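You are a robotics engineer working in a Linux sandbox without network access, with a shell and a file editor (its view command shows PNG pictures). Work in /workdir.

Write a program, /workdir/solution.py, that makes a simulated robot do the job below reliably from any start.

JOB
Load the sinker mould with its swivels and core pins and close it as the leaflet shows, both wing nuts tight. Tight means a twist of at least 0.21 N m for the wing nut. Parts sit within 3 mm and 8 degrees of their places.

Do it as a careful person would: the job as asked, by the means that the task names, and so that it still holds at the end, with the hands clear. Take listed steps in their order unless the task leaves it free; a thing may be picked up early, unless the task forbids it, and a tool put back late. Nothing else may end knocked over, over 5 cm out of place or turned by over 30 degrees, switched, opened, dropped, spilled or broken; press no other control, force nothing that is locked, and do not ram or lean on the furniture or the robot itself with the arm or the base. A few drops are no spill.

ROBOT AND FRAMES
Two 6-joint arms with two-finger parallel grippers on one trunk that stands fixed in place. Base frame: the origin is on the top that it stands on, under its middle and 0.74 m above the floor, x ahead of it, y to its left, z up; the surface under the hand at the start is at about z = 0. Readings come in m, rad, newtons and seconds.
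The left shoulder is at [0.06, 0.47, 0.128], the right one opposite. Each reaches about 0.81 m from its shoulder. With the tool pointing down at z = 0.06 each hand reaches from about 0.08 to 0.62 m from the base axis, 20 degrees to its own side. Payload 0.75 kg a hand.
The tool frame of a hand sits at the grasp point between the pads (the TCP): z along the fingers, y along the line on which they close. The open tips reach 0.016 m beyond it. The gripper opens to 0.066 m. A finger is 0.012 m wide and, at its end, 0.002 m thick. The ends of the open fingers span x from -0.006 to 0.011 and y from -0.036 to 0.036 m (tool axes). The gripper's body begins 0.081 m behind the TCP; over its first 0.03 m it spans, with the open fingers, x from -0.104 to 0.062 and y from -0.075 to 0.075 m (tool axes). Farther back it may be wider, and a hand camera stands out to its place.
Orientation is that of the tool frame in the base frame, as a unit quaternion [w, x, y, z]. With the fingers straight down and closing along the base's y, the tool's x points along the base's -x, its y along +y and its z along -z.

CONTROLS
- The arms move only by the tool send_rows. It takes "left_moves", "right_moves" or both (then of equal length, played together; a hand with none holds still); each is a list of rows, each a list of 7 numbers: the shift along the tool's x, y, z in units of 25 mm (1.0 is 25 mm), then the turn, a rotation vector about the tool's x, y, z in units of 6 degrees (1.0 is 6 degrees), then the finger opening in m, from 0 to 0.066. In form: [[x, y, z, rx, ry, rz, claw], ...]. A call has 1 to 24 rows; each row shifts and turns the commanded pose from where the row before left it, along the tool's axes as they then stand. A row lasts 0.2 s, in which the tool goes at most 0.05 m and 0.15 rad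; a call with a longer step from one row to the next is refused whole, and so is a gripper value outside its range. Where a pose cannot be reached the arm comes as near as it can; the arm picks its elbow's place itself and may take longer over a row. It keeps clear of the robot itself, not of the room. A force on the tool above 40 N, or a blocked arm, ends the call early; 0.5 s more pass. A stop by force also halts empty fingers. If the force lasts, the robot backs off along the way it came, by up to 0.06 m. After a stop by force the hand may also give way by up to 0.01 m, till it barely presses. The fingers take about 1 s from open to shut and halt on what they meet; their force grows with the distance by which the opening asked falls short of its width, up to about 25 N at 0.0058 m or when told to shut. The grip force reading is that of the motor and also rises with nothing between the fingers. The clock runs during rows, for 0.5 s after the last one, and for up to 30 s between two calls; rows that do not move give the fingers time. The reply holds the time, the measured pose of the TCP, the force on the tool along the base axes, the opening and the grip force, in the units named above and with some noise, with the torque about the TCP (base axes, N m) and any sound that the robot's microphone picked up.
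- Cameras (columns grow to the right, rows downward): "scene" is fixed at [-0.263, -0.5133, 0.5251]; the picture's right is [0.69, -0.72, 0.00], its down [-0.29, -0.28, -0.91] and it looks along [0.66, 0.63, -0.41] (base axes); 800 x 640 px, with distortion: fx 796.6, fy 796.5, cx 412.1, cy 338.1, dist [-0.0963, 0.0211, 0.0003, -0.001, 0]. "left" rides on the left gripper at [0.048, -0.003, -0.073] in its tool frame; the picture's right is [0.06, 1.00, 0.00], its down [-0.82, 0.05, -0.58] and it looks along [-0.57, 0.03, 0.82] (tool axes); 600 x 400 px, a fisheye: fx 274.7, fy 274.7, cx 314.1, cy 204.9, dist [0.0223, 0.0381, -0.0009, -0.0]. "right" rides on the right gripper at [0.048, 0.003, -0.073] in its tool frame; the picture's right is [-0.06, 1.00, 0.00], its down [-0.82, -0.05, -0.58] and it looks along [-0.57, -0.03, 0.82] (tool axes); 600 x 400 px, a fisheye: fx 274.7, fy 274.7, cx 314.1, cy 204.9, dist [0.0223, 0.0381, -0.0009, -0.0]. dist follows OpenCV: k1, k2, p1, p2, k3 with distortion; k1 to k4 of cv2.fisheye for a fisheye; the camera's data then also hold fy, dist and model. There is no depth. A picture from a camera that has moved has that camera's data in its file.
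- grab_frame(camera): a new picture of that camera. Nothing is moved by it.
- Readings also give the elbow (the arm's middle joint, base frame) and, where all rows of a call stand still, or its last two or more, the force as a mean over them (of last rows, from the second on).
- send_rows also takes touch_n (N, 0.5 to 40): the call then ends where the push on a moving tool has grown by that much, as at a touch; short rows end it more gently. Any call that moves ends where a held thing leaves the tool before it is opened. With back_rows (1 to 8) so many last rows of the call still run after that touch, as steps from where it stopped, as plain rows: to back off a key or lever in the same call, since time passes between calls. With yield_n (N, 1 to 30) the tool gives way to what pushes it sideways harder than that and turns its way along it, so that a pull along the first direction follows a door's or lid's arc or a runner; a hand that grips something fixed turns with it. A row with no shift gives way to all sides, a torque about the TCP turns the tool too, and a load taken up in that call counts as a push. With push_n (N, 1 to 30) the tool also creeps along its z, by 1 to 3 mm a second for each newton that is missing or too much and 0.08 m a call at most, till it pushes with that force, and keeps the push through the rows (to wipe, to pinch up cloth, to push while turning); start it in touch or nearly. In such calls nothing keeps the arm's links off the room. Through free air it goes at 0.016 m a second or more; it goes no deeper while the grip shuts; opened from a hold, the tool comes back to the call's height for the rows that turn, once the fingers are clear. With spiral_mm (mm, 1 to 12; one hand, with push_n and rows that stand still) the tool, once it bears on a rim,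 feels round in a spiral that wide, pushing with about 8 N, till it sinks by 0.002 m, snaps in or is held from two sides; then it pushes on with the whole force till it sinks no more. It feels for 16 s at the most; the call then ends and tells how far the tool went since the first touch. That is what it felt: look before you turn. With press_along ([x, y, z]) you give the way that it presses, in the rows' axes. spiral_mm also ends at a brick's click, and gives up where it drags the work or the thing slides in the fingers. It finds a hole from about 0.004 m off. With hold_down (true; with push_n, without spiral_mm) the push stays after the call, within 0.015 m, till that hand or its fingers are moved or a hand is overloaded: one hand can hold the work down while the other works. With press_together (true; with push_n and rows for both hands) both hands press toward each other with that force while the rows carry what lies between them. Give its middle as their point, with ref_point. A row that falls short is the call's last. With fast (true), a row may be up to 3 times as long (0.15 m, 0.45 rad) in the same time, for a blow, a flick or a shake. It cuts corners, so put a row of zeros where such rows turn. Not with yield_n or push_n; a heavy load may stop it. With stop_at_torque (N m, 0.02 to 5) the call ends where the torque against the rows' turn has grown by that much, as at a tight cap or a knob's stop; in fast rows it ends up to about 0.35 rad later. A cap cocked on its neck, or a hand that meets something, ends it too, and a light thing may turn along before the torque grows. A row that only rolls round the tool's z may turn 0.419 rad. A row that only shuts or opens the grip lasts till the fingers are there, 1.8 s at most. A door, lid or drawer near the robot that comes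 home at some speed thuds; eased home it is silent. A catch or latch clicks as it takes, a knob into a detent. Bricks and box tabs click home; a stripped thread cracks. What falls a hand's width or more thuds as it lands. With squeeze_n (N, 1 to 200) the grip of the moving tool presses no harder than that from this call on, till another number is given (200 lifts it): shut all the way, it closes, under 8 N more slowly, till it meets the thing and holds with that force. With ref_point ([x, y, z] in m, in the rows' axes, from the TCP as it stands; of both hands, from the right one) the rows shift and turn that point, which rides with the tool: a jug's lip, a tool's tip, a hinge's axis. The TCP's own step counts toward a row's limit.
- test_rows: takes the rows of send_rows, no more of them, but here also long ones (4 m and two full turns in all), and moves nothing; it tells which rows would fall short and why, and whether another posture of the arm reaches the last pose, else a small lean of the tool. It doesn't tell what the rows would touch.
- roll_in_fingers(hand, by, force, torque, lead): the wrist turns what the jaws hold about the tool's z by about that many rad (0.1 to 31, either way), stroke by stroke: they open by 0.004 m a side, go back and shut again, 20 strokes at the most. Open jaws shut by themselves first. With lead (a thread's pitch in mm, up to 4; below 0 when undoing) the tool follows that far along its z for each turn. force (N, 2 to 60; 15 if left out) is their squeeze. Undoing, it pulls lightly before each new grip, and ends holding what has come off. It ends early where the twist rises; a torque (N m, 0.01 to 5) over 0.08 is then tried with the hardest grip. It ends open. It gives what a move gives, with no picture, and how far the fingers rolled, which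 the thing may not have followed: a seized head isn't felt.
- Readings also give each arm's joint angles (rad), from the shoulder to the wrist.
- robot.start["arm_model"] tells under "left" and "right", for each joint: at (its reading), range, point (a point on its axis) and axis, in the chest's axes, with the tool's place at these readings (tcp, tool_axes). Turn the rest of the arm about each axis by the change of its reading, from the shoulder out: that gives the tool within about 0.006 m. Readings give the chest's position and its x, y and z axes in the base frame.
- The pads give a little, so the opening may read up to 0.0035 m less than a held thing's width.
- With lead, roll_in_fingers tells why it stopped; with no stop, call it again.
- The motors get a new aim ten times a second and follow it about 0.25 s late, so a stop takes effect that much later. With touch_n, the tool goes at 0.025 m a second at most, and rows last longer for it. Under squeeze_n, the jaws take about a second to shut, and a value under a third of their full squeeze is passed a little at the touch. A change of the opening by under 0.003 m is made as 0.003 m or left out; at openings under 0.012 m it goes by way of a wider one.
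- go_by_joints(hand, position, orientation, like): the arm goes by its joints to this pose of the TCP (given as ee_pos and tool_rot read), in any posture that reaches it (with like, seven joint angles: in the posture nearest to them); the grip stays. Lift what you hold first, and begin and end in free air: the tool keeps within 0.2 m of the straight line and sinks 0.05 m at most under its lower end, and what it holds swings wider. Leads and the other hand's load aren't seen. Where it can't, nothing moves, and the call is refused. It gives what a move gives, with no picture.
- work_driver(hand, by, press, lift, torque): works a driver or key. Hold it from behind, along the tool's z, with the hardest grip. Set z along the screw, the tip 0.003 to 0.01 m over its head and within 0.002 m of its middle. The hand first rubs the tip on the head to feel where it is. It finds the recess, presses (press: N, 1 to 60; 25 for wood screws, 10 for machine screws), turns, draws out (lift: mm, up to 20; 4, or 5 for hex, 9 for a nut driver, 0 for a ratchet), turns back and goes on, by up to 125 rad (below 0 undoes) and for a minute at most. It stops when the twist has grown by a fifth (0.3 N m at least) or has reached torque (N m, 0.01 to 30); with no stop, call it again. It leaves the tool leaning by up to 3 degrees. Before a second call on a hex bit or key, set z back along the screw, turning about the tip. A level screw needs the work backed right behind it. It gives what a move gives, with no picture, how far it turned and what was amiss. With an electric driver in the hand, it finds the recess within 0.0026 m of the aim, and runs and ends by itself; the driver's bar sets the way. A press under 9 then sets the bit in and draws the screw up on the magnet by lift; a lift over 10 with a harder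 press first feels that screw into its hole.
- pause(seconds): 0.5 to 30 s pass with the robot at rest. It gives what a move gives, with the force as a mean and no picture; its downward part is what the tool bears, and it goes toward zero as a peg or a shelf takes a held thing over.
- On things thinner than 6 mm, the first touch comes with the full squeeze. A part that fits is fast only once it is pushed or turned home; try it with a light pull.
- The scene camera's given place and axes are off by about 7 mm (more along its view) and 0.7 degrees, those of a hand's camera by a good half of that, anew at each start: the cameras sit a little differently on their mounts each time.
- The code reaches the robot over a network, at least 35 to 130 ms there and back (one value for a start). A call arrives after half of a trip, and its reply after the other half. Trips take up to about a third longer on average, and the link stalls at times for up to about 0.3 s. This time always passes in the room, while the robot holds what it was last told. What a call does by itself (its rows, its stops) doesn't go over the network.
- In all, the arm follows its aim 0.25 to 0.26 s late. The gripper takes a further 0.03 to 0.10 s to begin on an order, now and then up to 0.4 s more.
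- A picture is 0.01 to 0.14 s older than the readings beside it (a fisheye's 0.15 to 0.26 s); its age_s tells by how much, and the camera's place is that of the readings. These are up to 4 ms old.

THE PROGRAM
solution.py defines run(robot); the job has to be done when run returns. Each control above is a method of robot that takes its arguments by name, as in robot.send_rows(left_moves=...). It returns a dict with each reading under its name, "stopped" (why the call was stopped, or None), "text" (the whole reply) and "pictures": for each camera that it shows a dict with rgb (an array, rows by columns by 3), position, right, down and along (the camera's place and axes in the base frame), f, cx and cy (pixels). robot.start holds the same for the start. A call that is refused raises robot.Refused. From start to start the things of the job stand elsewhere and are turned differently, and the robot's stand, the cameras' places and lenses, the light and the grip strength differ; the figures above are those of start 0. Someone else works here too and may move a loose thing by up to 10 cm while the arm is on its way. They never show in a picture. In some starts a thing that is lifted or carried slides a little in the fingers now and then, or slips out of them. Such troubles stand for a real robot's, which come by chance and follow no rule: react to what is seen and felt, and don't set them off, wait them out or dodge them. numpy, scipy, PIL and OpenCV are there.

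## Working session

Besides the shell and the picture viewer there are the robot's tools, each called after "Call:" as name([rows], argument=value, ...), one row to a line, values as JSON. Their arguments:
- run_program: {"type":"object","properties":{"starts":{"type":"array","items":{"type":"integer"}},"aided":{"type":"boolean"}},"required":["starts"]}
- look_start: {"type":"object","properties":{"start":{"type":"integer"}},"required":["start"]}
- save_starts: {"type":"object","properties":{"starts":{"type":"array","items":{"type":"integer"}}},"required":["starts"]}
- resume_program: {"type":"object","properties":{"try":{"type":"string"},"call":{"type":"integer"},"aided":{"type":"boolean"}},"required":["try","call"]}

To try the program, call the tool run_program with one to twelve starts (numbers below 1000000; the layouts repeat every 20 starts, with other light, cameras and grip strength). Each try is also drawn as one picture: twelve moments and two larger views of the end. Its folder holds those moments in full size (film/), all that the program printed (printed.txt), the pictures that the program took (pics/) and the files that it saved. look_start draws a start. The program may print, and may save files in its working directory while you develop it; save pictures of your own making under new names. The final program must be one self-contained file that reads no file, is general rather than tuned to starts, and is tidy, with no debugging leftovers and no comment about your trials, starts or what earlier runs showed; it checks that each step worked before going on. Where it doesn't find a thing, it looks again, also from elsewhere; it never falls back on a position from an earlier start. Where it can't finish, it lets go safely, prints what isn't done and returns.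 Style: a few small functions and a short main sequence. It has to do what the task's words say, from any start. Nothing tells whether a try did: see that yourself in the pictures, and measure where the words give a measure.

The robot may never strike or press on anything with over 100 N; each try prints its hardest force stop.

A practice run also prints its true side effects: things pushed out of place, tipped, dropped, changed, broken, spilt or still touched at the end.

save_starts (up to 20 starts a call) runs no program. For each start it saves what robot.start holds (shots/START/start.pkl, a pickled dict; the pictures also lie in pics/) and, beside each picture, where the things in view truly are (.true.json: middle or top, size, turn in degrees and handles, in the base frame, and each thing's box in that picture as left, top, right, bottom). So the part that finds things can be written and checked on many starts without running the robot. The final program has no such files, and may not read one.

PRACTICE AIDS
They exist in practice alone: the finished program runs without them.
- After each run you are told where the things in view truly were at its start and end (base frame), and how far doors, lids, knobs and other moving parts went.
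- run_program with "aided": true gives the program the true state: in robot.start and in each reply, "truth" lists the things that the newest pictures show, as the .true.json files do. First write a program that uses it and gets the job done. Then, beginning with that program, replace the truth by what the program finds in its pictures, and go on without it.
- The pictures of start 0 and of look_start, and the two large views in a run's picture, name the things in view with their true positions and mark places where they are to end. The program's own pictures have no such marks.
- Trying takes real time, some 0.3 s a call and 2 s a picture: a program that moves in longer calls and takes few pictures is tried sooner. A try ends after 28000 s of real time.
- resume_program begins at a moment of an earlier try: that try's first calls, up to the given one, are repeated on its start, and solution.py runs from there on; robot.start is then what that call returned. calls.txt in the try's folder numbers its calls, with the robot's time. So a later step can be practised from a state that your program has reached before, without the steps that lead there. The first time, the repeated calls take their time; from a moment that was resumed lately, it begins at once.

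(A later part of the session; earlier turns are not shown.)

```bash
cd /workdir && cat src/50_arm.py src/55_route.py src/60_cell.py
```

```text
# ----------------------------------------------------------------------- arm

OPEN = 66.0
PAD = np.array([PAD_X, 0, TIP_Z - 4])
SAG = np.array([0, 3.1, 2.3, 6, 6, 0]) / 1000       # rad that each joint gives to one N m
DRAG = np.array([3.5, 1.6, 7, 0, 0, 2]) / 1000      # rad that it trails its aim by; the shoulder, to one N m


class Trouble(Exception):
    """A step did not work out as planned."""


class Failure(Exception):
    """The job cannot go on."""


class Arm:
    """Drives one arm in the board's frame, making up for its joints' sag and offsets."""

    def __init__(self, robot, side):
        self.robot, self.side = robot, side
        start = robot.start
        self.shoulder = shift(*1000 * np.add(start["chest position"], start["arm_model"][side]["point"][1]))
        self.gauge = Gauge(self.shoulder, MOUNTS[side])
        self.aim, self.asked = None, OPEN
        self.part, self.held, self.span, self.views = None, None, 0.0, []
        self.read(start)

    def read(self, reply):
        axes = Rotation.from_quat(np.roll(reply[self.side + "_tool_rot"], -1)).as_matrix()
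        self.reading = backward(inv(self.shoulder) @ pose(1000 * np.array(reply[self.side + "_ee_pos"]), axes))
        self.opening = 1000 * reply[self.side + "_opening"]
        self.reply = reply

    @property
    def joints(self):
        return self.reading + self.gauge.offsets

    @property
    def tool(self):
        return self.gauge.stand @ forward(self.joints)

    @property
    def holds(self):
        return self.part is not None and self.opening > max(self.span - 5, self.span / 2)

    @property
    def load(self):
        return self.part.kind.weight if self.part else 0.0

    @property
    def push(self):
        """How hard the hand bears down, in N; the joints' friction makes up to 4 N of it."""
        return self.reply[self.side + "_ft_force"][2] + self.load

    def joints_for(self, tool):
        return backward(inv(self.gauge.stand) @ tool)

    def aim_for(self, joints):
        return joints - self.gauge.offsets - SAG * moments(joints, self.load)

    def take_over(self):
        """Sets the motors' aim afresh, to where the arm is."""
        self.aim = self.aim_for(self.joints)
        T = self.shoulder @ forward(self.aim)
        self.read(self.robot.go_by_joints(hand=self.side, position=(T[:3, 3] / 1000).tolist(),
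                                          orientation=np.roll(Rotation.from_matrix(T[:3, :3]).as_quat(), 1).tolist()))

    def send(self, aims, **options):
        """Plays joint aims, a row for each."""
        poses = forward(np.vstack([self.aim, aims]))
        steps = [untwist(inv(A) @ B) for A, B in zip(poses, poses[1:])]
        rows = [np.r_[s[:3] / 25, np.degrees(s[3:]) / 6, self.asked / 1000].round(6).tolist() for s in steps]
        for first in range(0, len(rows), 24):
            self.read(self.robot.send_rows(**{self.side + "_moves": rows[first:first + 24]}, **options))
            if self.reply["stopped"]:
                self.take_over()
                raise Trouble(f"the {self.side} arm was stopped")
        self.aim = aims[-1]

    def swing(self, corners, pace=1.0):
        """Runs along straight lines in joint space through corners, easing in and out."""
        corners = [self.aim] + [self.aim_for(corner) for corner in corners]
        line = np.vstack([np.linspace(a, b, 8, False) for a, b in zip(corners, corners[1:])] + corners[-1:])
        poses = forward(line)
        steps = np.array([difference(A, B) for A, B in zip(poses, poses[1:])]) / (38, 7.5)
        rows = np.r_[0, np.cumsum(steps.max(1) + 1e-6)]
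        n = int(rows[-1] / pace) + 4
        speed = np.minimum(np.minimum(np.arange(1, n + 1), np.arange(n, 0, -1)), 4)
        along = np.cumsum(speed) / speed.sum() * rows[-1]
        self.send(np.array([np.interp(along, rows, column) for column in line.T]).T)

    def glide(self, tool, pace=0.15):
        """Goes to tool along a straight line, each joint leaning on its friction."""
        start = self.tool
        way = untwist(inv(start) @ tool)
        n = 1 + int(np.linalg.norm(way[:3]) / 15)
        corners = self.joints_for(start @ twists(np.outer(np.arange(n + 1) / n, way)))
        if slack(corners).min() < -0.03 or np.abs(np.diff(corners, axis=0)).max() > 1:
            raise Trouble(f"a place is out of the {self.side} arm's reach")
        drag = DRAG * (1, moments(self.joints, self.load)[1], 1, 1, 1, 1)
        self.swing(corners + drag * np.clip((corners[-1] - corners[0]) / 0.01, -1, 1), pace)

    def miss(self, tool, point):
        """The way from where a point of the tool is to where it would be at tool."""
        return apply(tool, point) - apply(self.tool, point)

    def nudge(self, point, changes):
        """Plays the present aim with each of these twists, taken about a point of the tool in the board's axes."""
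        aim = self.gauge.stand @ forward(self.aim)
        pivot = pose(apply(aim, point))
        self.send(backward(inv(self.gauge.stand) @ pivot @ twists(changes) @ inv(pivot) @ aim))

    def sink(self, tool, point, stride=2.0):
        """Lowers a point of the tool to its place at tool, steering on the way; tells whether nothing held it up."""
        idle = 0.0
        while idle < (3 if self.push > 6.5 else 12):
            miss = self.miss(tool, point)
            if miss[2] > -0.5:
                return True
            step = min(-miss[2], np.clip(-0.35 * miss[2], stride, 5))
            sideways = unit(miss[:2]) * np.clip((0.4 if idle else 0.8) * np.hypot(*miss[:2]) - 0.15, 0, 2.5)
            yaw = 0.7 * np.clip(untwist(tool @ inv(self.tool))[5], -0.03, 0.03)
            self.nudge(point, np.linspace(0, np.r_[sideways, -step, 0, 0, yaw], 2 + int(step / 3.5))[1:])
            gained = self.miss(tool, point)[2] - miss[2]
            idle = idle + max(step, 1) if gained < 0.3 * step else 0
        return False

    def run_in(self, tool, point, within):
        """Brings a point of the tool down to within so many mm of its place at tool, backing off to try again."""
        for attempt in range(6):
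            if attempt or self.miss(tool, point)[2] > -6 or difference(self.tool, tool)[1] > 1.5:
                self.glide(shift(z=20) @ tool, 0.3)
                self.glide(shift(z=9) @ tool)
            self.sink(tool, point)
            if np.hypot(*self.miss(tool, point)[:2]) < within * (1 + attempt / 6):
                return
        raise Trouble(f"the {self.side} hand does not get to its place")

    def wiggle(self, point):
        """Circles and twists a little, farther sideways since the arm is softer that way."""
        outward = unit((self.tool[:3, 3] - self.gauge.stand[:3, 3]) * (1, 1, 0))
        a = np.linspace(0, 4 * np.pi, 24)[:, None]
        circle = np.c_[5 * np.cos(a) * outward + 10 * np.sin(a) * np.cross(Z, outward), 0.02 * np.sin(1.5 * a) * Z]
        self.nudge(point, circle * np.sin(a / 4))

    def grip(self, opening):
        self.asked = float(np.clip(opening, 0, OPEN))
        self.send([self.aim])

    def lift(self, height):
        self.glide(shift(z=height) @ self.tool)

    def picture(self):
        return Picture(self.robot.grab_frame(camera=self.side)["pictures"][self.side])


# ------------------------------------------------------------------ planning

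def strain(arm, tools, opening, terrain, rise=15, give=0.0):
    """How awkward each of these tool poses is.

    It is infinite where the arm cannot come down to it from rise mm above, or lacks more than give mm of room.
    """
    shape, tools = tools.shape[:-2], tools.reshape(-1, 4, 4)
    cost, (local, levels) = np.full(len(tools), np.inf), hand_points(opening)
    downward = np.flatnonzero(tools[:, 2, 2] < -0.3)
    for some in np.array_split(downward, len(downward) // 2000 + 1) if len(downward) else []:
        q = arm.joints_for(shift(z=rise) @ tools[some])
        room = np.minimum(slack(q), slack(arm.joints_for(tools[some])))
        some, q, room = (values[room > -0.01 * give] for values in (some, q, room))
        points = local @ tools[some, :3, :3].transpose(0, 2, 1) + tools[some, None, :3, 3]
        lack = terrain.crowding(points, levels)
        some, q, room, points, lack = (values[lack <= give] for values in (some, q, room, points, lack))
        near, fair = (terrain.crowding(points, levels + k) for k in (1, 2))
        tilt = np.arccos(np.minimum(-tools[some, 2, 2], 1))
        cost[some] = (lack + 0.6 * np.minimum(near, 2) + 0.1 * np.minimum(fair, 3) + 1.5 * tilt ** 2
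                      + 6 * np.maximum(0.3 - room, 0) + 2 * np.maximum(-0.5 - q[:, 2], 0)
                      + 0.3 * q[:, 3] ** 2 + 0.03 * q[:, 5] ** 2)
    return cost.reshape(shape)


class Route:
    """The easiest way of a part to its goal, by way of free spots on the board if that helps."""

    SPOTS = [shift(x, y, BOARD_TOP) for x in (-115, -75) for y in range(-100, 101, 50)]

    def __init__(self, arms, part, terrain):
        self.arms, self.kind, self.terrain = arms, part.kind, terrain
        kind, outline = part.kind, np.vstack(part.kind.shape.skins)
        stops = [(part.goal, part.goal)] + [
            (spot @ A, spot @ B) for spot in self.SPOTS for A, B in kind.setdowns or [kind.rests[:1] * 2]
            if terrain.is_bare(apply(spot @ B, outline))]
        self.ends, self.rests = np.array(stops).transpose(1, 0, 2, 3)
        self.to_go = np.r_[0, np.full(len(stops) - 1, np.inf)]
        self.falls = np.array([difference(*stop)[1] for stop in stops]) / 50
        takes = [self.strains(arm, self.rests, kind.grasps, 7).min(1) for arm in arms]
        self.puts = [self.put_strains(arm, kind.grasps).min(1) for arm in arms]
        for _ in range(4):
            onward = [(take + onward).min(1) for take, onward in zip(takes, self.onward())]
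            self.to_go[1:] = (1 + self.falls + np.min(onward, axis=0))[1:]

    def strains(self, arm, poses, grasps, room, rise=15, give=0.0):
        """The strain for each pose, each way that the part looks alike there, and each grasp."""
        tools = poses[:, None, None] @ np.array(self.kind.alike)[:, None] @ np.array(grasps)
        return strain(arm, tools, self.kind.width + room, self.terrain, rise, give)

    def put_strains(self, arm, grasps, give=0.0):
        costs = self.strains(arm, self.ends, grasps, 4, give=give)
        costs[0] = self.strains(arm, self.ends[:1], grasps, 4, self.kind.entry + 14, give)[0]
        costs[0, :, [angle(G[:3, 2], -Z) > self.kind.lean for G in grasps]] = np.inf
        return costs

    def onward(self):
        """For each arm and grasp, the strain that is still to come once the part is in the hand."""
        return [(puts + self.to_go[:, None]).min(0) for puts in self.puts]

    def first_grasp(self, start):
        """The arm, the like pose, the grasp and its width to begin with from start."""
        costs = np.array([self.strains(arm, start[None], self.kind.grasps, 7)[0] + onward
                          for arm, onward in zip(self.arms, self.onward())])
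        if np.isinf(costs.min()):
            return self.any_grasp(start)
        a, k, g = np.unravel_index(costs.argmin(), costs.shape)
        return self.arms[a], start @ self.kind.alike[k], self.kind.grasps[g], self.kind.width

    def any_grasp(self, start):
        """The like for a part that lies awkwardly: whatever grasp across its middle there is room for."""
        middle, options = apply(start, self.kind.landmark), []
        outline = apply(start, self.kind.shape.edges(apply(inv(start), 1e4 * Z))[0]) - middle
        for heading in turns(Z, 24):
            beside, along = (outline @ heading[:3, :2]).T
            low, high = np.percentile(along[np.abs(beside) < 6], (0, 100))
            closing = heading[:3, 1]
            tools = pinches(middle + closing * (low + high) / 2, closing, 3, (-30, -15, 0, 15, 30), (-20, -10, 0, 10, 20), (1,))
            for arm in self.arms if high - low < OPEN - 12 else []:
                costs = strain(arm, np.array(tools), high - low + 5, self.terrain) + (high - low) / 4
                options.append((costs.min(), arm, inv(start) @ tools[costs.argmin()], high - low))
        cost, arm, grasp, width = min(options, key=lambda option: option[0])
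        if np.isinf(cost):
            raise Trouble(f"the {self.kind.name} cannot be reached")
        return arm, start, grasp, width

    def destination(self, arm, to_goal):
        """Where to let go of the part as the hand now holds it, where it will then lie, and whether that is its goal."""
        costs = self.put_strains(arm, [inv(arm.held)], 2.5)[..., 0] + np.minimum(self.to_go, 100)[:, None]
        costs[0] += 0 if to_goal else np.inf
        if np.isinf(costs.min()):
            return (self.any_spot(arm),) * 2 + (False,)
        n, k = np.unravel_index(costs.argmin(), costs.shape)
        return self.ends[n] @ self.kind.alike[k], self.rests[n] @ self.kind.alike[k], n == 0

    def any_spot(self, arm):
        """A pose just over the bare board for a part that the hand cannot turn to one of its rests."""
        outline = np.vstack(self.kind.shape.skins)
        lowest = max(apply(arm.held, outline)[:, 2].max(), TIP_Z + 2)
        tools = products(self.SPOTS, [T @ shift(z=lowest + 0.5) @ DOWN for T in turns(Z, 24)])
        costs = strain(arm, np.array(tools), arm.opening + 7, self.terrain)
        costs += [0 if self.terrain.is_bare(apply(tool @ arm.held, outline)) else 100 for tool in tools]
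        return tools[costs.argmin()] @ arm.held


# ---------------------------------------------------------------------- cell

SLAB, FITTINGS, LOWER = Shape().box((-150, 150), (-380, 380), (0, BOARD_TOP)), make_fittings(), make_lower()
MAST = Shape().lathe((0, 0, 0), Z, [(0, 55), (500, 55)])


class Cell:
    """The two arms and what is known of the things on the table."""

    def __init__(self, robot):
        self.arms = [Arm(robot, side) for side in ("left", "right")]
        self.parts = make_parts()
        self.surroundings = make_surroundings()
        self.active = None

    def things(self, without=None):
        """The (shape, pose) pairs of all that stands on the board."""
        carried = [arm.part for arm in self.arms] + [without]
        return [(SLAB, STAY), (FITTINGS, STAY), (LOWER, STAY)] + [
            (part.kind.shape, part.pose) for part in self.parts if part.pose is not None and part not in carried]

    @property
    def obstacles(self):
        return [(self.surroundings, STAY), (MAST, self.arms[0].gauge.stand @ inv(self.arms[0].shoulder))]

    def terrain(self, without=None):
        return Terrain(self.things(without) + self.obstacles)

    def look(self, arm):
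        """A picture from the hand's camera, placed in the board's frame."""
        picture = arm.picture()
        picture.camera, picture.fingers = arm.gauge.mount, fingers_at(np.eye(4), arm.opening)
        picture.screen(picture.fingers + ([(arm.part.kind.shape, arm.held)] if arm.part else []))
        arm.views = arm.views[-2:] + [copy(picture)] if arm.part else []
        picture.share = arm.gauge.update(picture, arm.reading, self.things())
        picture.fingers = fingers_at(arm.tool, arm.opening)
        return picture

    def inspect(self, place, distance, count=1):
        """Pictures of a place, taken with the fingertips so far from it, each from another side."""
        terrain, turned = self.terrain(), products(turns(Z, 12), [turn(Y, -a) for a in (0, 15, 30)])
        centred = pose(place) @ np.array(turned) @ DOWN @ shift(0, 0, -distance - TIP_Z)
        tools = np.array([centred @ shift(y=y) for y in ((0,) if count == 1 else (-25, 25))])
        costs = [strain(arm, tools, OPEN, terrain, 0).sum(0) + 0.5 * (arm is not self.active)
                 + 0.2 * (1 + centred[:, 0, 0]) for arm in self.arms]
        a, k = np.unravel_index(np.argmin(costs), np.shape(costs))
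        arm, pictures = self.arms[a], []
        for tool in tools[:, k] if np.isfinite(costs[a][k]) else []:
            self.use(arm)
            self.travel(arm, tool, OPEN)
            pictures.append(self.look(arm))
        return pictures

    def get_bearings(self, arm):
        """Finds where the camera sits on the hand and where the board lies."""
        arm.take_over()
        pictures, openings = [], []
        for opening in (14, 36, OPEN):
            arm.grip(opening)
            arm.send([arm.aim] * 2)
            pictures.append(arm.picture())
            openings.append(arm.opening)
        mount, _ = find_mount(arm.side, pictures, openings)
        picture = pictures[-1]
        picture.camera = mount
        picture.screen(fingers_at(np.eye(4), arm.opening))
        gauges = [Gauge(shift(-360, y) @ arm.shoulder, mount) for y in (-120, -60, 0, 60, 120)]
        for gauge in gauges:
            gauge.covariance[1, 1] = 30 ** 2
        shares = [gauge.update(picture, arm.reading, self.things(), 0) for gauge in gauges]
        arm.gauge = gauges[np.argmax(shares)]
        return max(shares)

    def park(self, arm):
        self.travel(arm, arm.gauge.stand @ shift(340, 0, 90) @ DOWN)

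    def use(self, arm):
        """Gets the other arm out of this one's way."""
        if self.active is not arm:
            self.park(self.arms[arm is self.arms[0]])
            self.active = arm

    def travel(self, arm, tool, opening=None):
        """Takes the hand to tool, over whatever is in the way, and sets the fingers as it goes."""
        arm.asked = arm.asked if opening is None else opening
        terrain, (local, levels) = self.terrain(), hand_points(max(arm.opening, arm.asked))
        levels = np.maximum(levels + 1, 4)
        if arm.part:
            local = np.vstack([local] + [apply(arm.held, skin) for skin in arm.part.kind.shape.skins])
            levels = np.pad(levels, (0, len(local) - len(levels)), constant_values=4)
        end, ways = np.clip(arm.joints_for(tool), *LIMITS.T), []
        for level in (0, 70, 90, 110, 135, 160, 200):
            raised = [shift(z=max(level - T[2, 3], 0)) @ T for T in (arm.tool, tool)]
            corners = [np.clip(arm.joints_for(T), *LIMITS.T) for T in raised] + [end]
            for corner, q in zip(corners, (arm.joints, end)):
                corner[5] = q[5] if abs(corner[5] - q[5]) > 2 else corner[5]
            poses = arm.gauge.stand @ forward(np.linspace(corners[0], corners[1], 60))
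            points = local @ poses[:, :3, :3].transpose(0, 2, 1) + poses[:, None, :3, 3]
            ways.append((terrain.crowding(points, levels).max(), level, corners))
            if ways[-1][0] == 0:
                break
        arm.swing(min(ways, key=lambda way: way[:2])[2], 0.6 if arm.part else 0.9)
```

```bash
cd /workdir && cat src/65_sight.py src/67_search.py src/70_moves.py
```

```text
# ------------------------------------------------------------- finding parts

SEEN = 0.4      # the share of a part's edges that shows it to be there


def refit(shape, T, pictures, frame, sigma, others=(), start=None):
    """Refines a pose T in pictures; sigma is its doubt along and about the axes of frame."""
    moved = frame if start is None else start @ inv(T) @ frame
    for reaches in ((4, 3), (2, 1.5, 1.5)):
        views = []
        for picture in pictures:
            points, tangents = visible_edges(picture, [(shape, moved @ inv(frame) @ T)],
                                             list(others) + picture.fingers, picture.frame)
            views.append((picture, apply(inv(moved), points), tangents @ moved[:3, :3]))
        moved, share, _ = fit_edges(views, moved, sigma, reaches, prior=frame)
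    change = twist(untwist(inv(T) @ moved @ inv(frame) @ T))
    return T @ change @ twist(np.r_[0, 0, 0, -shape.axis * (shape.axis @ untwist(change)[3:])]), share


def rate(shape, T, pictures, motions, others=(), blur=1.5):
    """How well the shape suits the pictures after each of several small motions from T."""
    scores, count = np.zeros(len(motions)), 0
    for picture in pictures:
        points, tangents = visible_edges(picture, [(shape, T)], list(others) + picture.fingers, picture.frame)
        some = np.random.default_rng(0).permutation(len(points))[:100]
        if len(some) > 5:
            scores += len(some) * edge_score(picture, points[some], tangents[some], motions, blur, picture.frame)
            count += len(some)
    return scores / (count + 10)


def scan(shape, T, pictures, frame, spans, others=()):
    """The pose on a grid around T that suits the pictures best; spans are mm along and degrees about frame's axes."""
    lever = np.linalg.norm(apply(inv(frame) @ T, shape.points), axis=1).mean()
    spans, steps = np.r_[spans[:3], np.radians(spans[3:])], np.r_[1, 1, 1, np.full(3, 1 / lever)]
    grid = np.stack(np.meshgrid(*[np.arange(-n, n + 1) for n in spans // steps]), -1).reshape(-1, 6) * steps
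    motions = frame @ twists(grid) @ inv(frame)
    scores = rate(shape, T, pictures, motions, others) * (1 - 0.05 * np.linalg.norm(grid / (spans + 1e-9), axis=1))
    return motions[scores.argmax()] @ T


def find_part(cell, part, pictures, guided=False):
    """Refines the pose of a part that lies about where it is thought to; a guided one can only be higher."""
    shape, others, T = part.kind.shape, cell.things(part), part.pose
    if guided:
        T = scan(shape, shift(z=3) @ T, pictures, pose(T[:3, 3]), (0, 0, 4, 0, 0, 0), others)
    else:
        T = scan(shape, T, pictures, pose(T[:3, 3]), (4, 4, 0, 0, 0, 0 if abs(shape.axis[2]) else 8), others)
    sigma = (0.4, 0.4, 1.5, 1, 1, 1) if guided else (2, 2, 0.6, 1.5, 1.5, 5)
    part.pose, share = refit(shape, T, pictures, pose(T[:3, 3]), sigma, others)
    return share


def see_held(arm, pictures, slid=False):
    """Where the part sits in the fingers, and the share of edges that agree, if it has slid or if it has not."""
    shape = arm.part.kind.shape
    if slid:
        start = scan(shape, arm.held, pictures, pose(PAD), (0, 0, 9, 0, 20, 0))
        return refit(shape, arm.held, pictures, pose(PAD), (1.5, 0.4, 4, 3, 10, 3), start=start)
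    ray = unit((PAD - arm.gauge.mount[:3, 3]) * (1, 0, 1))
    return refit(shape, arm.held, pictures, pose(PAD, np.c_[np.cross(Y, ray), Y, ray]), (1.5, 0.4, 0.15, 3, 4, 3))


def has_slid(arm, pictures):
    _, share = see_held(arm, pictures)
    return share < 0.7 and see_held(arm, pictures, True)[1] > max(share + 0.15, 0.5)


def oddness(cell, picture):
    """For each pixel, how much the edges round it run all ways without a known thing to explain them."""
    gx, gy = (g / picture.light[..., None] for g in picture.gradient(1.2))
    things = cell.things()
    weight = (picture.clear & ~picture.cover(things[3:] + cell.obstacles, 2)) / (0.002 + (gx ** 2 + gy ** 2).sum(2))
    weight *= 1 - 0.5 * picture.cover(things[1:3], 2)
    xx, xy, yy = (cv2.GaussianBlur((a * b).sum(2) * weight, (0, 0), 6) for a, b in ((gx, gx), (gx, gy), (gy, gy)))
    return (xx + yy) / 2 - np.hypot((xx - yy) / 2, xy)


def oddities(cell, pictures, terrain):
    """The places where the pictures show something unknown, the plainest first."""
    spots, places = [], []
    for picture in pictures:
        odd = oddness(cell, picture)
        for row, column in zip(*np.nonzero((odd >= cv2.dilate(odd, np.ones((19, 19)))) & (odd > 0.08))):
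            ray = picture.camera[:3, 3] + np.arange(40, 400)[:, None] * picture.rays([column, row])
            met = ray[ray[:, 2] < terrain.height(ray) + 6]
            if len(met) and np.all(np.abs(met[0, :2]) < (240, 460)):
                spots.append((odd[row, column], met[0]))
    for _, place in sorted(spots, key=lambda spot: -spot[0]):
        if all(np.linalg.norm(place - other) > 14 for other in places):
            places.append(place)
    return places


def recognise(cell, kind, place, pictures, terrain, attitudes):
    """The share of edges and the pose with which a part of this kind near place suits the pictures best."""
    shape, outline, guesses = kind.shape, np.vstack(kind.shape.skins), []
    offsets = np.array([(x, y, 0) for x in np.arange(-12, 13, 2.0) for y in np.arange(-12, 13, 2.0)])
    for T in attitudes:
        T = pose(place - apply(T, kind.landmark)) @ T
        points = apply(T, outline) + offsets[:, None]
        drops = (points[..., 2] - terrain.height(points)).min(1)
        motions = twists(np.c_[offsets - np.outer(drops, Z), 0 * offsets])
        scores = rate(shape, T, pictures, motions, blur=2.0)
        guesses.append((scores.max(), motions[scores.argmax()] @ T))
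    fits = []
    for _, T in sorted(guesses, key=lambda guess: -guess[0])[:5]:
        for _ in range(2):
            T, share = refit(shape, T, pictures, pose(apply(T, kind.landmark)), (3, 3, 1.5, 6, 6, 10), cell.things())
        fits.append((share, T))
    return max(fits, key=lambda fit: fit[0])


STATIONS = [(x, y) for k, y in enumerate((-340, -140, 60, 260)) for x in (-90, 30, 150)[::(-1) ** k]]
TUMBLED = twists(np.c_[np.zeros((1500, 3)), Rotation.random(1500, random_state=0).as_rotvec()])


def showing(pictures, place):
    """The two nearest of the pictures that show a place."""
    some = [p for p in pictures if sample(cv2.erode(p.clear, np.ones((11, 11))), p.project(place[None]))[0]]
    return sorted(some, key=lambda p: np.linalg.norm(p.camera[:3, 3] - place))[:2]


def identify(cell, parts, place, terrain, tumbled):
    """Takes a close look at a place, and gives what lies there to one of the missing parts, if it is one."""
    pictures, kinds = cell.inspect(place, 45, 2), {part.kind: part for part in parts if part.pose is None}
    finds = [(*recognise(cell, kind, place, pictures, terrain, TUMBLED if tumbled else kind.lying()), part)
             for kind, part in kinds.items() if pictures]
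    share, T, part = max(finds, key=lambda find: find[0], default=(0, None, None))
    if share > 0.6:
        part.pose = T


def search(cell, parts, near=None):
    """Finds the parts whose places are not known: first near one place, then all over the table, twice."""
    rounds = [[(x + d, y + d, BOARD_TOP) for x, y in STATIONS] for d in (0, -40)]
    if near is not None:
        rounds.insert(0, [(near[0] + x, near[1] + y, BOARD_TOP) for x, y in ((-45, -45), (45, 45))])
    for stations in rounds:
        pictures = [picture for station in stations for picture in cell.inspect(station, 130)]
        terrain = cell.terrain()
        places = oddities(cell, pictures, terrain)
        for tumbled, some in ((False, places[:25]), (True, places[:8])):
            for place in some:
                kinds = {part.kind for part in parts if part.pose is None}
                known = [apply(part.pose, part.kind.landmark) for part in cell.parts if part.pose is not None]
                if np.linalg.norm(known - place, axis=1).min() < 12:
                    continue
                if tumbled or any(recognise(cell, kind, place, showing(pictures, place), terrain, kind.lying())[0] > 0.52
                                  for kind in kinds):
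                    identify(cell, parts, place, terrain, tumbled)
                if all(part.pose is not None for part in parts):
                    return
    raise Failure(f"a {next(part for part in parts if part.pose is None).kind.name} is not to be seen")


def find_again(cell, part):
    """Looks for a part where it was last seen, and then farther afield."""
    if part.last_seen is None:
        return search(cell, [part])
    place = apply(part.last_seen, part.kind.landmark)
    pictures = cell.inspect(place, 45, 2)
    part.pose = part.last_seen
    if find_part(cell, part, pictures) < SEEN + 0.1:
        part.pose = None
        search(cell, [part], place)


# --------------------------------------------------------------------- moves

NUDGES = ((0, 0), (0, 0), (0, 0), (0.8, 0), (-0.8, 0), (0, 0.8), (0, -0.8), (0, 0), (1.6, 0), (-1.6, 0))


def aside(cell, arm, tool, opening):
    """A pose back from tool and to one side, for a second view of what lies there."""
    poses = np.array([tool @ shift(x, 40 * side, -50) for x in (0, -15, 15) for side in SIDES])
    return poses[np.argmin(strain(arm, poses, opening, cell.terrain(), 0))]


def lose(part):
    part.last_seen, part.pose = part.pose, None
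    raise Trouble(f"the {part.kind.name} is not where it was")


def pick(cell, arm, part, grasp, width):
    cell.use(arm)
    cell.travel(arm, aside(cell, arm, part.pose @ grasp, width + 9), width + 9)
    pictures = [cell.look(arm)]
    find_part(cell, part, pictures)
    arm.glide(shift(z=35) @ part.pose @ grasp, 0.4)
    arm.glide(shift(z=20) @ part.pose @ grasp)
    pictures.append(cell.look(arm))
    if find_part(cell, part, pictures) < SEEN:
        lose(part)
    arm.run_in(shift(z=4) @ part.pose @ grasp, PAD, 1.5)
    arm.sink(shift(z=0.3) @ part.pose @ grasp, PAD)
    arm.grip(0)
    if not max(width - 6, 1) < arm.opening < width + 2:
        lose(part)
    held = inv(arm.tool) @ part.pose
    arm.part, arm.held, arm.span = part, shift(y=-apply(held, apply(grasp, PAD))[1]) @ held, arm.opening
    way = part.goal[:3, 3] - part.pose[:3, 3]
    arm.lift(30 + (max(way[2] + part.kind.entry - 12, 0) if np.hypot(*way[:2]) < 20 else 0))
    check_hold(cell, arm)


def check_hold(cell, arm):
    if not arm.holds:
        raise Trouble(f"the {arm.part.kind.name} has slipped out of the fingers")
    cell.look(arm)
    slid = has_slid(arm, arm.views[-1:])
    if slid:
        arm.glide(shift(-8, 0, 8) @ arm.tool)
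        cell.look(arm)
        arm.views = arm.views[-2:]
        slid = has_slid(arm, arm.views)
    arm.held, _ = see_held(arm, arm.views, slid)


def foot(arm, goal):
    """The point of the tool that lies under the held part's origin, level with its underside, when it is at goal."""
    bottom = apply(goal, np.vstack(arm.part.kind.shape.skins))[:, 2].min()
    return apply(arm.held @ inv(goal), np.r_[goal[:2, 3], bottom])


def is_level(cell, arm):
    """Whether a long part has gone down at both ends; one that is held up at an end has turned in the fingers."""
    cell.look(arm)
    held, _ = see_held(arm, arm.views[-1:], has_slid(arm, arm.views[-1:]))
    if abs((arm.tool @ held)[2, 1]) < np.radians(1.8):
        return True
    arm.held, arm.views = held, arm.views[-1:]
    return False


def lower(cell, arm, goal, entry):
    """Lowers the held part to goal, which it can first meet entry mm higher; tells whether it went in."""
    target, point, long = goal @ inv(arm.held), foot(arm, goal), arm.load > 0
    arm.run_in(shift(z=entry + (3 if long else 1.5)) @ target, point, 0.9)
    arm.sink(shift(z=max(entry - 6, 0.3)) @ target, point)
    miss = arm.miss(target, point)
    if entry < 6:
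        return miss[2] > -1.8 or entry == 0
    if -miss[2] > entry - 3.5 or np.hypot(*miss[:2]) > 3 or long and not is_level(cell, arm):
        return False
    for _ in range(4):
        if arm.sink(shift(z=0.8) @ target, point, 3) or arm.miss(target, point)[2] > -2.5:
            break
        arm.wiggle(point)
    return True


def put(cell, arm, goal, entry):
    """Brings the held part to goal, trying a little to each side if it is held up."""
    cell.travel(arm, shift(z=entry + 28) @ goal @ inv(arm.held))
    check_hold(cell, arm)
    for nudge in NUDGES:
        arm.glide(shift(z=entry + 14) @ goal @ inv(arm.held))
        check_hold(cell, arm)
        if lower(cell, arm, pose(arm.tool[:3, :2] @ nudge * (1, 1, 0)) @ goal, entry):
            return
        arm.glide(shift(z=entry + 26) @ goal @ inv(arm.held), 0.25)
    raise Trouble(f"the {arm.part.kind.name} does not go in")


def let_go(cell, arm, rest, guided=False):
    """Opens the fingers and looks where the part has come to lie."""
    part, arm.part.pose = arm.part, rest
    arm.grip(arm.span + 8.5)
    arm.part, tool = None, arm.tool
    arm.lift(30)
    pictures = [cell.look(arm)]
    arm.glide(shift(z=10) @ aside(cell, arm, tool, arm.opening), 0.4)
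    pictures.append(cell.look(arm))
    if find_part(cell, part, pictures, guided) < SEEN:
        lose(part)


def is_seated(part):
    return all(np.less(part.kind.mismatch(part.pose, part.goal), part.kind.play))


def carry(cell, part):
    """Takes a part one stage nearer to its goal."""
    route, kind = Route(cell.arms, part, cell.terrain(part)), part.kind
    arm, part.pose, grasp, width = route.first_grasp(part.pose)
    pick(cell, arm, part, grasp, width)
    end, rest, final = route.destination(arm, True)
    if final and kind is NUT:
        screw_on(cell, arm, end)
        return
    put(cell, arm, end, kind.entry if final else 0)
    let_go(cell, arm, rest, final and kind.entry > 6)
    part.fitted = is_seated(part)
    if part.fitted:
        part.pose = pose(np.r_[part.pose[:2, 3], part.goal[2, 3]])


def recover(cell):
    """Gets the working hand free and empty after a trouble."""
    arm = cell.active
    part = arm.part
    if part and arm.holds:
        arm.lift(max(100 - apply(arm.tool, PAD)[2], 10))
        check_hold(cell, arm)
        end, rest, _ = Route(cell.arms, part, cell.terrain(part)).destination(arm, False)
        put(cell, arm, end, 0)
        let_go(cell, arm, rest)
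    else:
        if part:
            part.last_seen, part.pose, arm.part = arm.tool @ arm.held, None, None
        arm.grip(max(arm.opening + 8, arm.asked))
        arm.lift(30)


def fit(cell, part):
    """Gets one part into its place, making good what goes wrong on the way."""
    stuck, reason = False, "it does not stay there"
    for _ in range(14):
        try:
            if stuck:
                recover(cell)
            stuck = False
            if part.pose is None:
                find_again(cell, part)
            carry(cell, part)
        except Trouble as trouble:
            stuck, reason = True, trouble
        if part.fitted:
            return
    raise Failure(reason)
```

```bash
cd /workdir && cat dev/dbg.py dev/nx.py dev/t2.py dev/summ.sh dev/plantest.py dev/ed.py build.py
```

```text
import pickle,time,os,sys,traceback
np.set_printoptions(precision=2,suppress=True,linewidth=200)
_LIMIT=[1500]; _LOG=open('log.txt','w'); _N=[0]; _DRAW=[True]; _PICS=[]; _T0=time.time()
def LOG(*a):
    print('%4d'%_N[0],*a,file=_LOG,flush=True)
def P6(T):
    v=untwist(T); return '[%.2f %.2f %.2f | %.1f %.1f %.1f]'%(*v[:3],*np.degrees(v[3:]))
class Counted:
    def __init__(s,r): s.r=r; s.start=r.start; s.Refused=r.Refused
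    def __getattr__(s,n):
        def f(**k):
            _N[0]+=1
            if _N[0]>_LIMIT[0]: raise SystemError('call limit')
            out=getattr(s.r,n)(**k)
            if out.get('stopped'): LOG('STOPPED',n,out['stopped'][:300].replace('\n',' '))
            t=out.get('text','')
            if 'sound' in t or 'hear' in t: LOG('SOUND',[l for l in t.split('\n') if 'sound' in l or 'hear' in l])
            if 'truth' in out: s.truth=out['truth']
            return out
        return f
def _wrap(owner,name,after):
    f=getattr(owner,name) if not isinstance(owner,dict) else owner[name]
    def g(*a,**k):
        r=f(*a,**k); after(r,*a,**k); return r
    if isinstance(owner,dict): owner[name]=g
    else: setattr(owner,name,g)
def _draw(pic,things,others,color):
    if 'im' not in pic.gradients:
        pic.gradients['im']=cv2.resize((255*(pic.rgb[...,::-1]/255.)**0.8).astype(np.uint8),None,fx=2,fy=2,interpolation=cv2.INTER_CUBIC),_N[0]
    pic.im,pic.n=pic.gradients['im']
    P,_=visible_edges(pic,things,others,pic.frame)
    if len(P):
        for u in (pic.project(P)+0.5)*2-0.5: cv2.circle(pic.im,(int(u[0]*16),int(u[1]*16)),10,color,-1,cv2.LINE_AA,4)
    cv2.imwrite('o%04d.jpg'%pic.n,pic.im,[1,88])
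def _look(pic,cell,arm,*a,**k):
    LOG('look',arm.side,'%.2f'%pic.share,'tip',apply(arm.tool,PAD).round(1),'corr',apply(arm.tool,PAD)-_BEFORE[0],'open %.1f'%arm.opening)
    _draw(pic,cell.things(),pic.fingers+([(arm.part.kind.shape,arm.tool@arm.held)] if arm.part else []),(0,255,0))
    pickle.dump(dict(camera=pic.camera,tool=arm.tool,opening=arm.opening,side=arm.side,mount=arm.gauge.mount,reading=arm.reading,held=arm.held if arm.part else None,
        part=cell.parts.index(arm.part) if arm.part else None,poses=[p.pose for p in cell.parts]),open('v%04d.pkl'%_N[0],'wb'))
_wrap(Cell,'look',_look)
_BEFORE=[0]
_wrap(Arm,'picture',lambda r,arm:_BEFORE.__setitem__(0,apply(arm.tool,PAD)))
def _refit(r,shape,T,pictures,frame,*a,**k):
    if not _DRAW[0]: return
    LOG('  refit','%.2f'%r[1],'d',P6(inv(frame)@r[0]@inv(T)@frame),'at',r[0][:3,3],'tilt %.1f %.1f'%(angle(r[0][:3,2],Z),90-angle(r[0][:3,0],Z)))
    _draw(pictures[-1],[(shape,r[0])],pictures[-1].fingers,(255,0,255))
_wrap(globals(),'refit',_refit)
_hs=has_slid
def has_slid(arm,pictures):
    _DRAW[0]=False; r=_hs(arm,pictures); _DRAW[0]=True
    if r: LOG('SLID?',len(pictures))
    return r
_wrap(globals(),'scan',lambda r,shape,T,pictures,frame,*a,**k:_DRAW[0] and difference(r,T)>(0.1,0.1) and LOG('  scan',P6(inv(frame)@r@inv(T)@frame)))
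def _miss(tag):
    def f(r,arm,tool,*a,**k):
        p=a[0] if tag=='sink' else PAD; LOG('   ',tag,'z %.1f'%apply(tool,p)[2],'miss',apply(arm.tool,p)-apply(tool,p),'rot',np.degrees(untwist(arm.tool@inv(tool))[3:]).round(1),'push %.1f'%arm.push,r if r is not None else '')
    return f
_wrap(Arm,'glide',_miss('glide')); _wrap(Arm,'sink',_miss('sink'))
_wrap(Arm,'grip',lambda r,arm,*a,**k:LOG('    grip',a,'-> %.1f'%arm.opening,'force',arm.reply[arm.side+'_grasp_force']))
_wrap(Cell,'get_bearings',lambda r,c,arm:LOG('bearings',arm.side,'%.2f'%r,P6(arm.gauge.stand@inv(arm.shoulder)),P6(inv(MOUNTS[arm.side])@arm.gauge.mount)))
_wrap(Route,'first_grasp',lambda r,route,*a:LOG('=== plan',route.kind.name,r[0].side,'w %.0f'%r[3],'tilt %.0f'%angle((r[1]@r[2])[:3,2],-Z),'q',r[0].joints_for(r[1]@r[2]).round(1)))
_wrap(Route,'destination',lambda r,route,arm,*a:LOG('  = dest',r[0][:3,3],r[2],'part tilt %.0f'%angle(r[0][:3,2],Z),'tilt %.0f'%angle((r[0]@inv(arm.held))[:3,2],-Z),'q',arm.joints_for(r[0]@inv(arm.held)).round(1)))
_wrap(globals(),'lower',lambda r,cell,arm,goal,entry:LOG('  PECK',arm.part.kind.name,'entry',entry,'%.1f%s'%(-arm.miss(goal@inv(arm.held),foot(arm,goal))[2],'' if r else '!')))
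_wrap(Arm,'wiggle',lambda r,arm,p:LOG('WIGGLE'))
_wrap(globals(),'is_level',lambda r,cell,arm:LOG('level' if r else 'TILTED'))
_wrap(globals(),'is_seated',lambda r,part:np.linalg.norm(part.pose[:3,3]-part.goal[:3,3])<30 and LOG('SEATED' if r else 'NOTSEATED',part.kind.name,part.pose[:3,3]-part.goal[:3,3],'%.1f deg'%part.kind.mismatch(part.pose,part.goal)[1]))
_rec=recognise
def recognise(cell,kind,place,pictures,terrain,att):
    _DRAW[0]=False; r=_rec(cell,kind,place,pictures,terrain,att); _DRAW[0]=True
    LOG(' recog',kind.name,place.round(),len(pictures),len(att),'%.2f'%r[0],r[1][:3,3].round(1),'tilt %.0f'%angle(r[1][:3,2],Z))
    if r[0]>0.5 and pictures: _draw(pictures[-1],[(kind.shape,r[1])],pictures[-1].fingers,(255,0,255))
    return r
_TROUBLES=[3]
def _tinit(s,*a):
    Exception.__init__(s,*a); LOG('TROUBLE',*a); _TROUBLES[0]-=1
    if _TROUBLES[0]<0: raise SystemError('trouble limit')
Trouble.__init__=_tinit
def save_state(cell,tag=''):
    def arm(a): return dict(gauge=a.gauge.__dict__,aim=a.aim,asked=a.asked,held=a.held,span=a.span,part=cell.parts.index(a.part) if a.part else None,reading=a.reading,opening=a.opening,shoulder=a.shoulder,side=a.side)
    pickle.dump(dict(arms=[arm(a) for a in cell.arms],active=cell.arms.index(cell.active),parts=[(p.pose,p.fitted,p.last_seen) for p in cell.parts]),open('s%04d.pkl'%_N[0],'wb')); LOG('STATE',tag)
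def load_state(robot,f):
    d=pickle.load(open(f,'rb')); _N[0]=int(f[-8:-4]); old=robot.start
    robot.start=pickle.load(open('/workdir/shots/1/start.pkl','rb')); cell=Cell(robot); robot.start=old
    for p,(T,ok,l) in zip(cell.parts,d['parts']): p.pose,p.fitted,p.last_seen=T,ok,l
    for a,s in zip(cell.arms,d['arms']):
        a.gauge.__dict__.update(s.pop('gauge')); a.__dict__.update(s); a.reply=old; a.part=None if s['part'] is None else cell.parts[s['part']]
    cell.active=cell.arms[d['active']]; return cell
def guarded(f):
    def run(robot):
        try: f(Counted(robot))
        except Exception:
            LOG(traceback.format_exc()); print(traceback.format_exc()[-300:])
        print('calls',_N[0],'time %d'%(time.time()-_T0),'cpu %d'%time.process_time())
    return run
def NL(tag,arm,target,point):
    LOG('NUT',tag,'at',(-arm.miss(target,point)).round(1),'q6 %.2f lag %.3f'%(arm.joints[5],arm.aim[5]-arm.reading[5]),'Tz %.2f'%(np.array(arm.reply[arm.side+'_wrist_torque'])[2]),'push %.1f'%arm.push,'open %.1f'%arm.opening)
def screw_on(cell,arm,goal):
    part=arm.part; entry=11
    goals=goal@np.array(turns(Z,36)); tools=goals@inv(arm.held)
    cost=strain(arm,tools,35,cell.terrain(),20,2.5)+0.5*arm.joints_for(tools)[:,5]
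    goal=goals[cost.argmin()]
    cell.travel(arm,shift(z=entry+28)@goal@inv(arm.held)); check_hold(cell,arm)
    arm.glide(shift(z=entry+14)@goal@inv(arm.held)); check_hold(cell,arm); save_state(cell,'nut over')
    target,point=goal@inv(arm.held),foot(arm,goal)
    arm.run_in(shift(z=entry+1.5)@target,point,0.7); NL('above',arm,target,point)
    arm.sink(shift(z=entry-6)@target,point); NL('down',arm,target,point); cell.look(arm); save_state(cell,'nut down')
    for k in range(4):
        d=(2.9-arm.aim[5])/(4-k)
        arm.send(arm.aim+np.linspace(0,d,9)[1:,None]*np.eye(6)[5]); NL('turn',arm,target,point)
    cell.look(arm)
    arm.nudge(point,np.linspace(0,np.r_[0,0,22,0,0,0],8)[1:]); NL('pull',arm,target,point)
    if -arm.miss(target,point)[2]>entry+2.5: raise SystemError('nut came off')
    arm.nudge(point,np.linspace(0,np.r_[0,0,-14,0,0,0],6)[1:]); NL('back',arm,target,point); save_state(cell,'nut started')
    for k in range(4):
        arm.read(arm.robot.roll_in_fingers(hand=arm.side,by=25,lead=1,torque=0.3,force=15)); NL('rolled',arm,target,point)
        text=arm.reply['text']; LOG('TEXT',repr(arm.reply['stopped']),[l for l in text.split('\n') if not l.startswith(('left_','right_','chest'))])
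        if arm.reply['stopped']: break
    arm.asked=arm.opening; arm.take_over(); part.pose=goal; arm.part=None; arm.lift(30); cell.look(arm); part.fitted=True
@guarded
def run(robot):
    _LIMIT[0]=1200
    cell=Cell(robot)
    for a in cell.arms: cell.get_bearings(a)
    search(cell,cell.parts[10:]); save_state(cell,'found')
    for i in WHICH:
        fit(cell,cell.parts[i]); save_state(cell,i)
#!/bin/bash
# summ.sh runs/NNN : short digest of each log
for d in $1_start*; do echo "== $d"; awk '
$2=="PECK"{printf "%s ",$NF; next}
$2=="==="{printf "\n%s %s/%s ",$1,$4,($5~/left|right/?$5:$6); next}
$2=="=" && $0~/False/{printf "(spot) "; next}
$2~/SEATED/{s=$0; sub(/.*\[/,"[",s); gsub(/  +/," ",s); printf "%s %s",($2=="SEATED"?"ok":"NOT"),s; next}
$2~/TROUBLE|SLID|WIGGLE|TILTED|STOPPED|SOUND|NUT|Traceback/{s=$0; printf "<%s> ",substr(s,1,90); next}
END{print ""}' $d/log.txt; done
import sys; sys.path.insert(0,'/workdir/dev')
from tools import *
load('10','20','25','30','35','40','45','50','55','60','65','70')
class R: pass
YB={0:110,18:110,5:60,17:-40,13:-90}
def fake(st):
    r=R(); r.start=pickle.load(open(f'/workdir/shots/{st%20}/start.pkl','rb')); c=Cell(r)
    for a in c.arms: a.gauge.stand=shift(-360,-YB.get(st%20,10))@a.shoulder
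    return c
def desc(a,T): q=a.joints_for(T); return 'tilt %2d el %5.2f r %4.1f %4.1f %4.1f'%(angle(T[:3,2],-Z),q[2],q[3],q[4],q[5])
def chain(c,p):
    for k in range(5):
        t=time.time(); r=Route(c.arms,p,c.terrain(p))
        try: a,p.pose,g,w=r.first_grasp(p.pose); a.held=inv(g); end,rest,final=r.destination(a,True)
        except Trouble as e: print(e); break
        print('%-11s %-5s w%.0f'%(p.kind.name,a.side,w),desc(a,p.pose@g),'|',desc(a,end@g),final or (*end[:2,3].round().tolist(),round(angle(end[:3,2],Z))),'%.1fs'%(time.time()-t)); p.pose=rest if end is not rest else shift(*end[:2,3],18)@NUT.rests[1]
        if final: break
if __name__=='__main__':
  for st in map(int,sys.argv[1:]):
    c=fake(st); print('start',st)
    for p in c.parts[:10]: chain(c,p)
    for p,T in zip(c.parts[10:],(shift(28,-140,22.5),shift(3,-200,22.5),shift(40,-337,18)@turn(Z,30)@NUT.rests[1],pose((68.7,-401.5,5.1),Rotation.from_matrix(np.array([[-.67,-.68,.28],[.57,-.23,.79],[-.48,.69,.54]]).T).as_matrix()))): p.pose=T; chain(c,p)
def sub(f,a,b):
    s=open(f).read(); assert s.count(a)==1,(f,s.count(a),a); open(f,'w').write(s.replace(a,b))
def between(f,a,b,new):
    s=open(f).read(); i=s.index(a); j=s.index(b,i+1) if b else len(s); open(f,'w').write(s[:i]+new+s[j:])
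import sys,glob
parts=sorted(glob.glob('/workdir/src/*.py'))
out=''.join(open(p).read() for p in parts)
for a in sys.argv[1:]:
    out+='\n\n'+(a if '=' in a else open(f'/workdir/dev/{a}.py').read())
open('/workdir/solution.py','w').write(out)
compile(out,'solution.py','exec'); print(len(out.splitlines()),'lines')
```

```bash
cd /workdir && python3 dev/plantest.py 1 13 0 | grep -v "dowel\|swivel\|core pin"; python3 build.py dbg nx t2 "WHICH=range(14)" && python3 dev/smoke.py
```

```text
start 1
upper half  left  w58 tilt 18 el  0.50 r -0.4  0.8  1.4 | tilt 18 el -0.46 r -0.2  1.1  0.8 True 0.1s
sprue plate right w26 tilt 20 el  0.20 r  0.4  0.9  1.7 | tilt 20 el -0.36 r  0.3  1.1  2.3 True 0.3s
collar      right w16 tilt  0 el -0.07 r  0.0  1.1  2.4 | tilt  0 el -0.46 r  0.0  1.3  0.1 (-75.0, 0.0, 0) 0.8s
collar      left  w16 tilt  0 el -0.34 r  0.0  1.3 -0.1 | tilt  0 el -0.31 r  0.0  1.3  0.8 True 0.8s
collar      right w16 tilt  0 el  0.19 r  0.0  1.0 -0.0 | tilt  0 el -0.41 r  0.0  1.4 -0.7 True 0.8s
wing nut    right w31 tilt  4 el  0.38 r  0.1  1.0  1.3 | tilt 16 el  0.35 r -0.0  0.7  0.1 (-115.0, -100.0, 98) 5.4s
wing nut    right w31 tilt 26 el -0.42 r  0.0  1.7  0.1 | tilt 50 el -0.41 r -0.9  1.2  1.8 (-75.0, 50.0, 22) 5.8s
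wing nut    left  w31 tilt  0 el -0.06 r  0.0  1.1 -1.1 | tilt  0 el -0.32 r  0.0  1.3  0.8 True 5.5s
wing nut    right w14 tilt 10 el  0.28 r  0.2  1.1 -0.7 | tilt  0 el  0.07 r  0.0  1.1 -0.0 (-74.0, -106.0, 67) 5.8s
wing nut    right w31 tilt  4 el  0.19 r  0.0  1.0 -0.6 | tilt 16 el  0.18 r  0.3  0.9  1.8 (-75.0, -100.0, 98) 5.5s
wing nut    left  w31 tilt 26 el -0.23 r  0.1  0.7 -0.2 | tilt 50 el -0.45 r  0.8  1.6  1.0 (-115.0, 0.0, 22) 5.2s
wing nut    right w31 tilt  0 el -0.33 r  0.0  1.3  0.7 | tilt  0 el -0.41 r  0.0  1.4 -0.7 True 5.7s
start 13
upper half  left  w58 tilt 18 el  0.29 r -0.3  0.8  1.1 | tilt 18 el -0.46 r -0.1  1.0  0.4 (-115.0, 0.0, 0) 0.1s
upper half  right w58 tilt  6 el  0.22 r  0.1  0.9 -0.5 | tilt  6 el -0.29 r  0.1  1.2 -0.8 True 0.1s
sprue plate right w26 tilt 10 el  0.09 r -0.2  1.2 -1.1 | tilt 10 el -0.11 r  0.1  1.1  2.3 True 0.3s
collar      right w16 tilt 10 el  0.35 r  0.2  0.8 -0.8 | tilt 10 el -0.72 r  0.0  1.3 -0.1 True 0.7s
collar      right w16 tilt  0 el  0.45 r  0.0  0.9  0.0 | tilt  0 el -0.01 r  0.0  1.2  0.7 True 0.7s
wing nut    right w31 tilt  4 el  0.45 r  0.1  1.0  1.1 | tilt 16 el  0.53 r -0.0  0.6  0.0 (-115.0, -50.0, 98) 5.2s
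wing nut    right w31 tilt 20 el -0.04 r  0.0  1.4  0.0 | tilt 56 el -0.30 r -0.9  1.6  2.2 (-75.0, 50.0, 22) 5.2s
wing nut    left  w31 tilt  8 el -0.47 r  0.1  1.2 -0.7 | tilt  8 el -0.72 r -0.1  1.4  0.7 True 5.2s
wing nut    right w14 tilt 10 el  0.29 r  0.1  1.1 -1.0 | tilt  0 el  0.07 r  0.0  1.1 -0.0 (-74.0, -6.0, 67) 5.3s
wing nut    right w31 tilt  4 el  0.19 r  0.0  1.0 -0.6 | tilt 16 el  0.54 r -0.3  0.9 -1.3 (-115.0, -100.0, 98) 5.0s
wing nut    right w31 tilt 20 el  0.48 r  0.4  1.0  1.0 | tilt 56 el -0.10 r -0.6  1.8  2.5 (-115.0, -50.0, 22) 4.7s
wing nut    right w31 tilt  0 el  0.35 r  0.0  1.0 -1.0 | tilt  0 el -0.01 r  0.0  1.2 -0.9 True 4.6s
start 0
upper half  left  w58 tilt  0 el  0.54 r  0.0  0.9  1.2 | tilt  0 el -0.30 r  0.0  1.3  0.8 True 0.1s
sprue plate right w26 tilt 10 el -0.16 r  0.2  1.1 -1.0 | tilt 10 el -0.38 r  0.1  1.1 -0.4 (-115.0, -50.0, 0) 0.2s
sprue plate left  w26 tilt 10 el -0.27 r  0.1  1.4  0.4 | tilt 10 el -0.03 r -0.1  1.1 -2.2 True 0.2s
collar      right w16 tilt 10 el -0.35 r  0.1  1.1 -0.4 | tilt 10 el -0.22 r -0.0  1.0  0.1 (-75.0, -100.0, 0) 0.6s
collar      left  w16 tilt  0 el -0.34 r  0.0  1.2 -0.1 | tilt  0 el  0.05 r  0.0  1.2 -0.6 True 0.6s
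collar      right w16 tilt 10 el -0.40 r  0.0  1.4  0.1 | tilt 10 el -0.76 r  0.1  1.4  2.5 True 0.6s
wing nut    right w31 tilt  4 el  0.19 r  0.1  1.0 -1.6 | tilt 16 el -0.45 r  0.3  1.4  1.1 (-115.0, -100.0, 98) 4.6s
wing nut    left  w31 tilt 20 el -0.06 r  0.4  1.1  1.6 | tilt 56 el  0.01 r  0.6  1.7 -2.6 (-115.0, 50.0, 22) 4.9s
wing nut    left  w31 tilt  0 el  0.42 r  0.0  1.0  1.1 | tilt  0 el  0.05 r  0.0  1.2  0.9 True 5.1s
wing nut    right w14 tilt 10 el  0.16 r  0.2  1.1 -0.5 | tilt  0 el -0.45 r -0.0  1.3  0.1 (-74.0, -106.0, 67) 5.0s
wing nut    right w31 tilt  4 el -0.27 r  0.0  1.2 -0.5 | tilt 16 el -0.45 r  0.3  1.4  1.1 (-115.0, -100.0, 98) 4.9s
wing nut    left  w31 tilt 20 el -0.06 r  0.4  1.1  1.6 | tilt 56 el  0.01 r  0.6  1.7 -2.6 (-115.0, 50.0, 22) 5.2s
wing nut    left  w31 tilt  8 el  0.48 r -0.2  0.9  1.2 | tilt  8 el -0.69 r -0.1  1.4  0.7 True 5.4s
1634 lines
undefined: set()
unknown attrs: set()
unused: {'_PICS', 'jacobian', 'load_state', 'on_level'}
```

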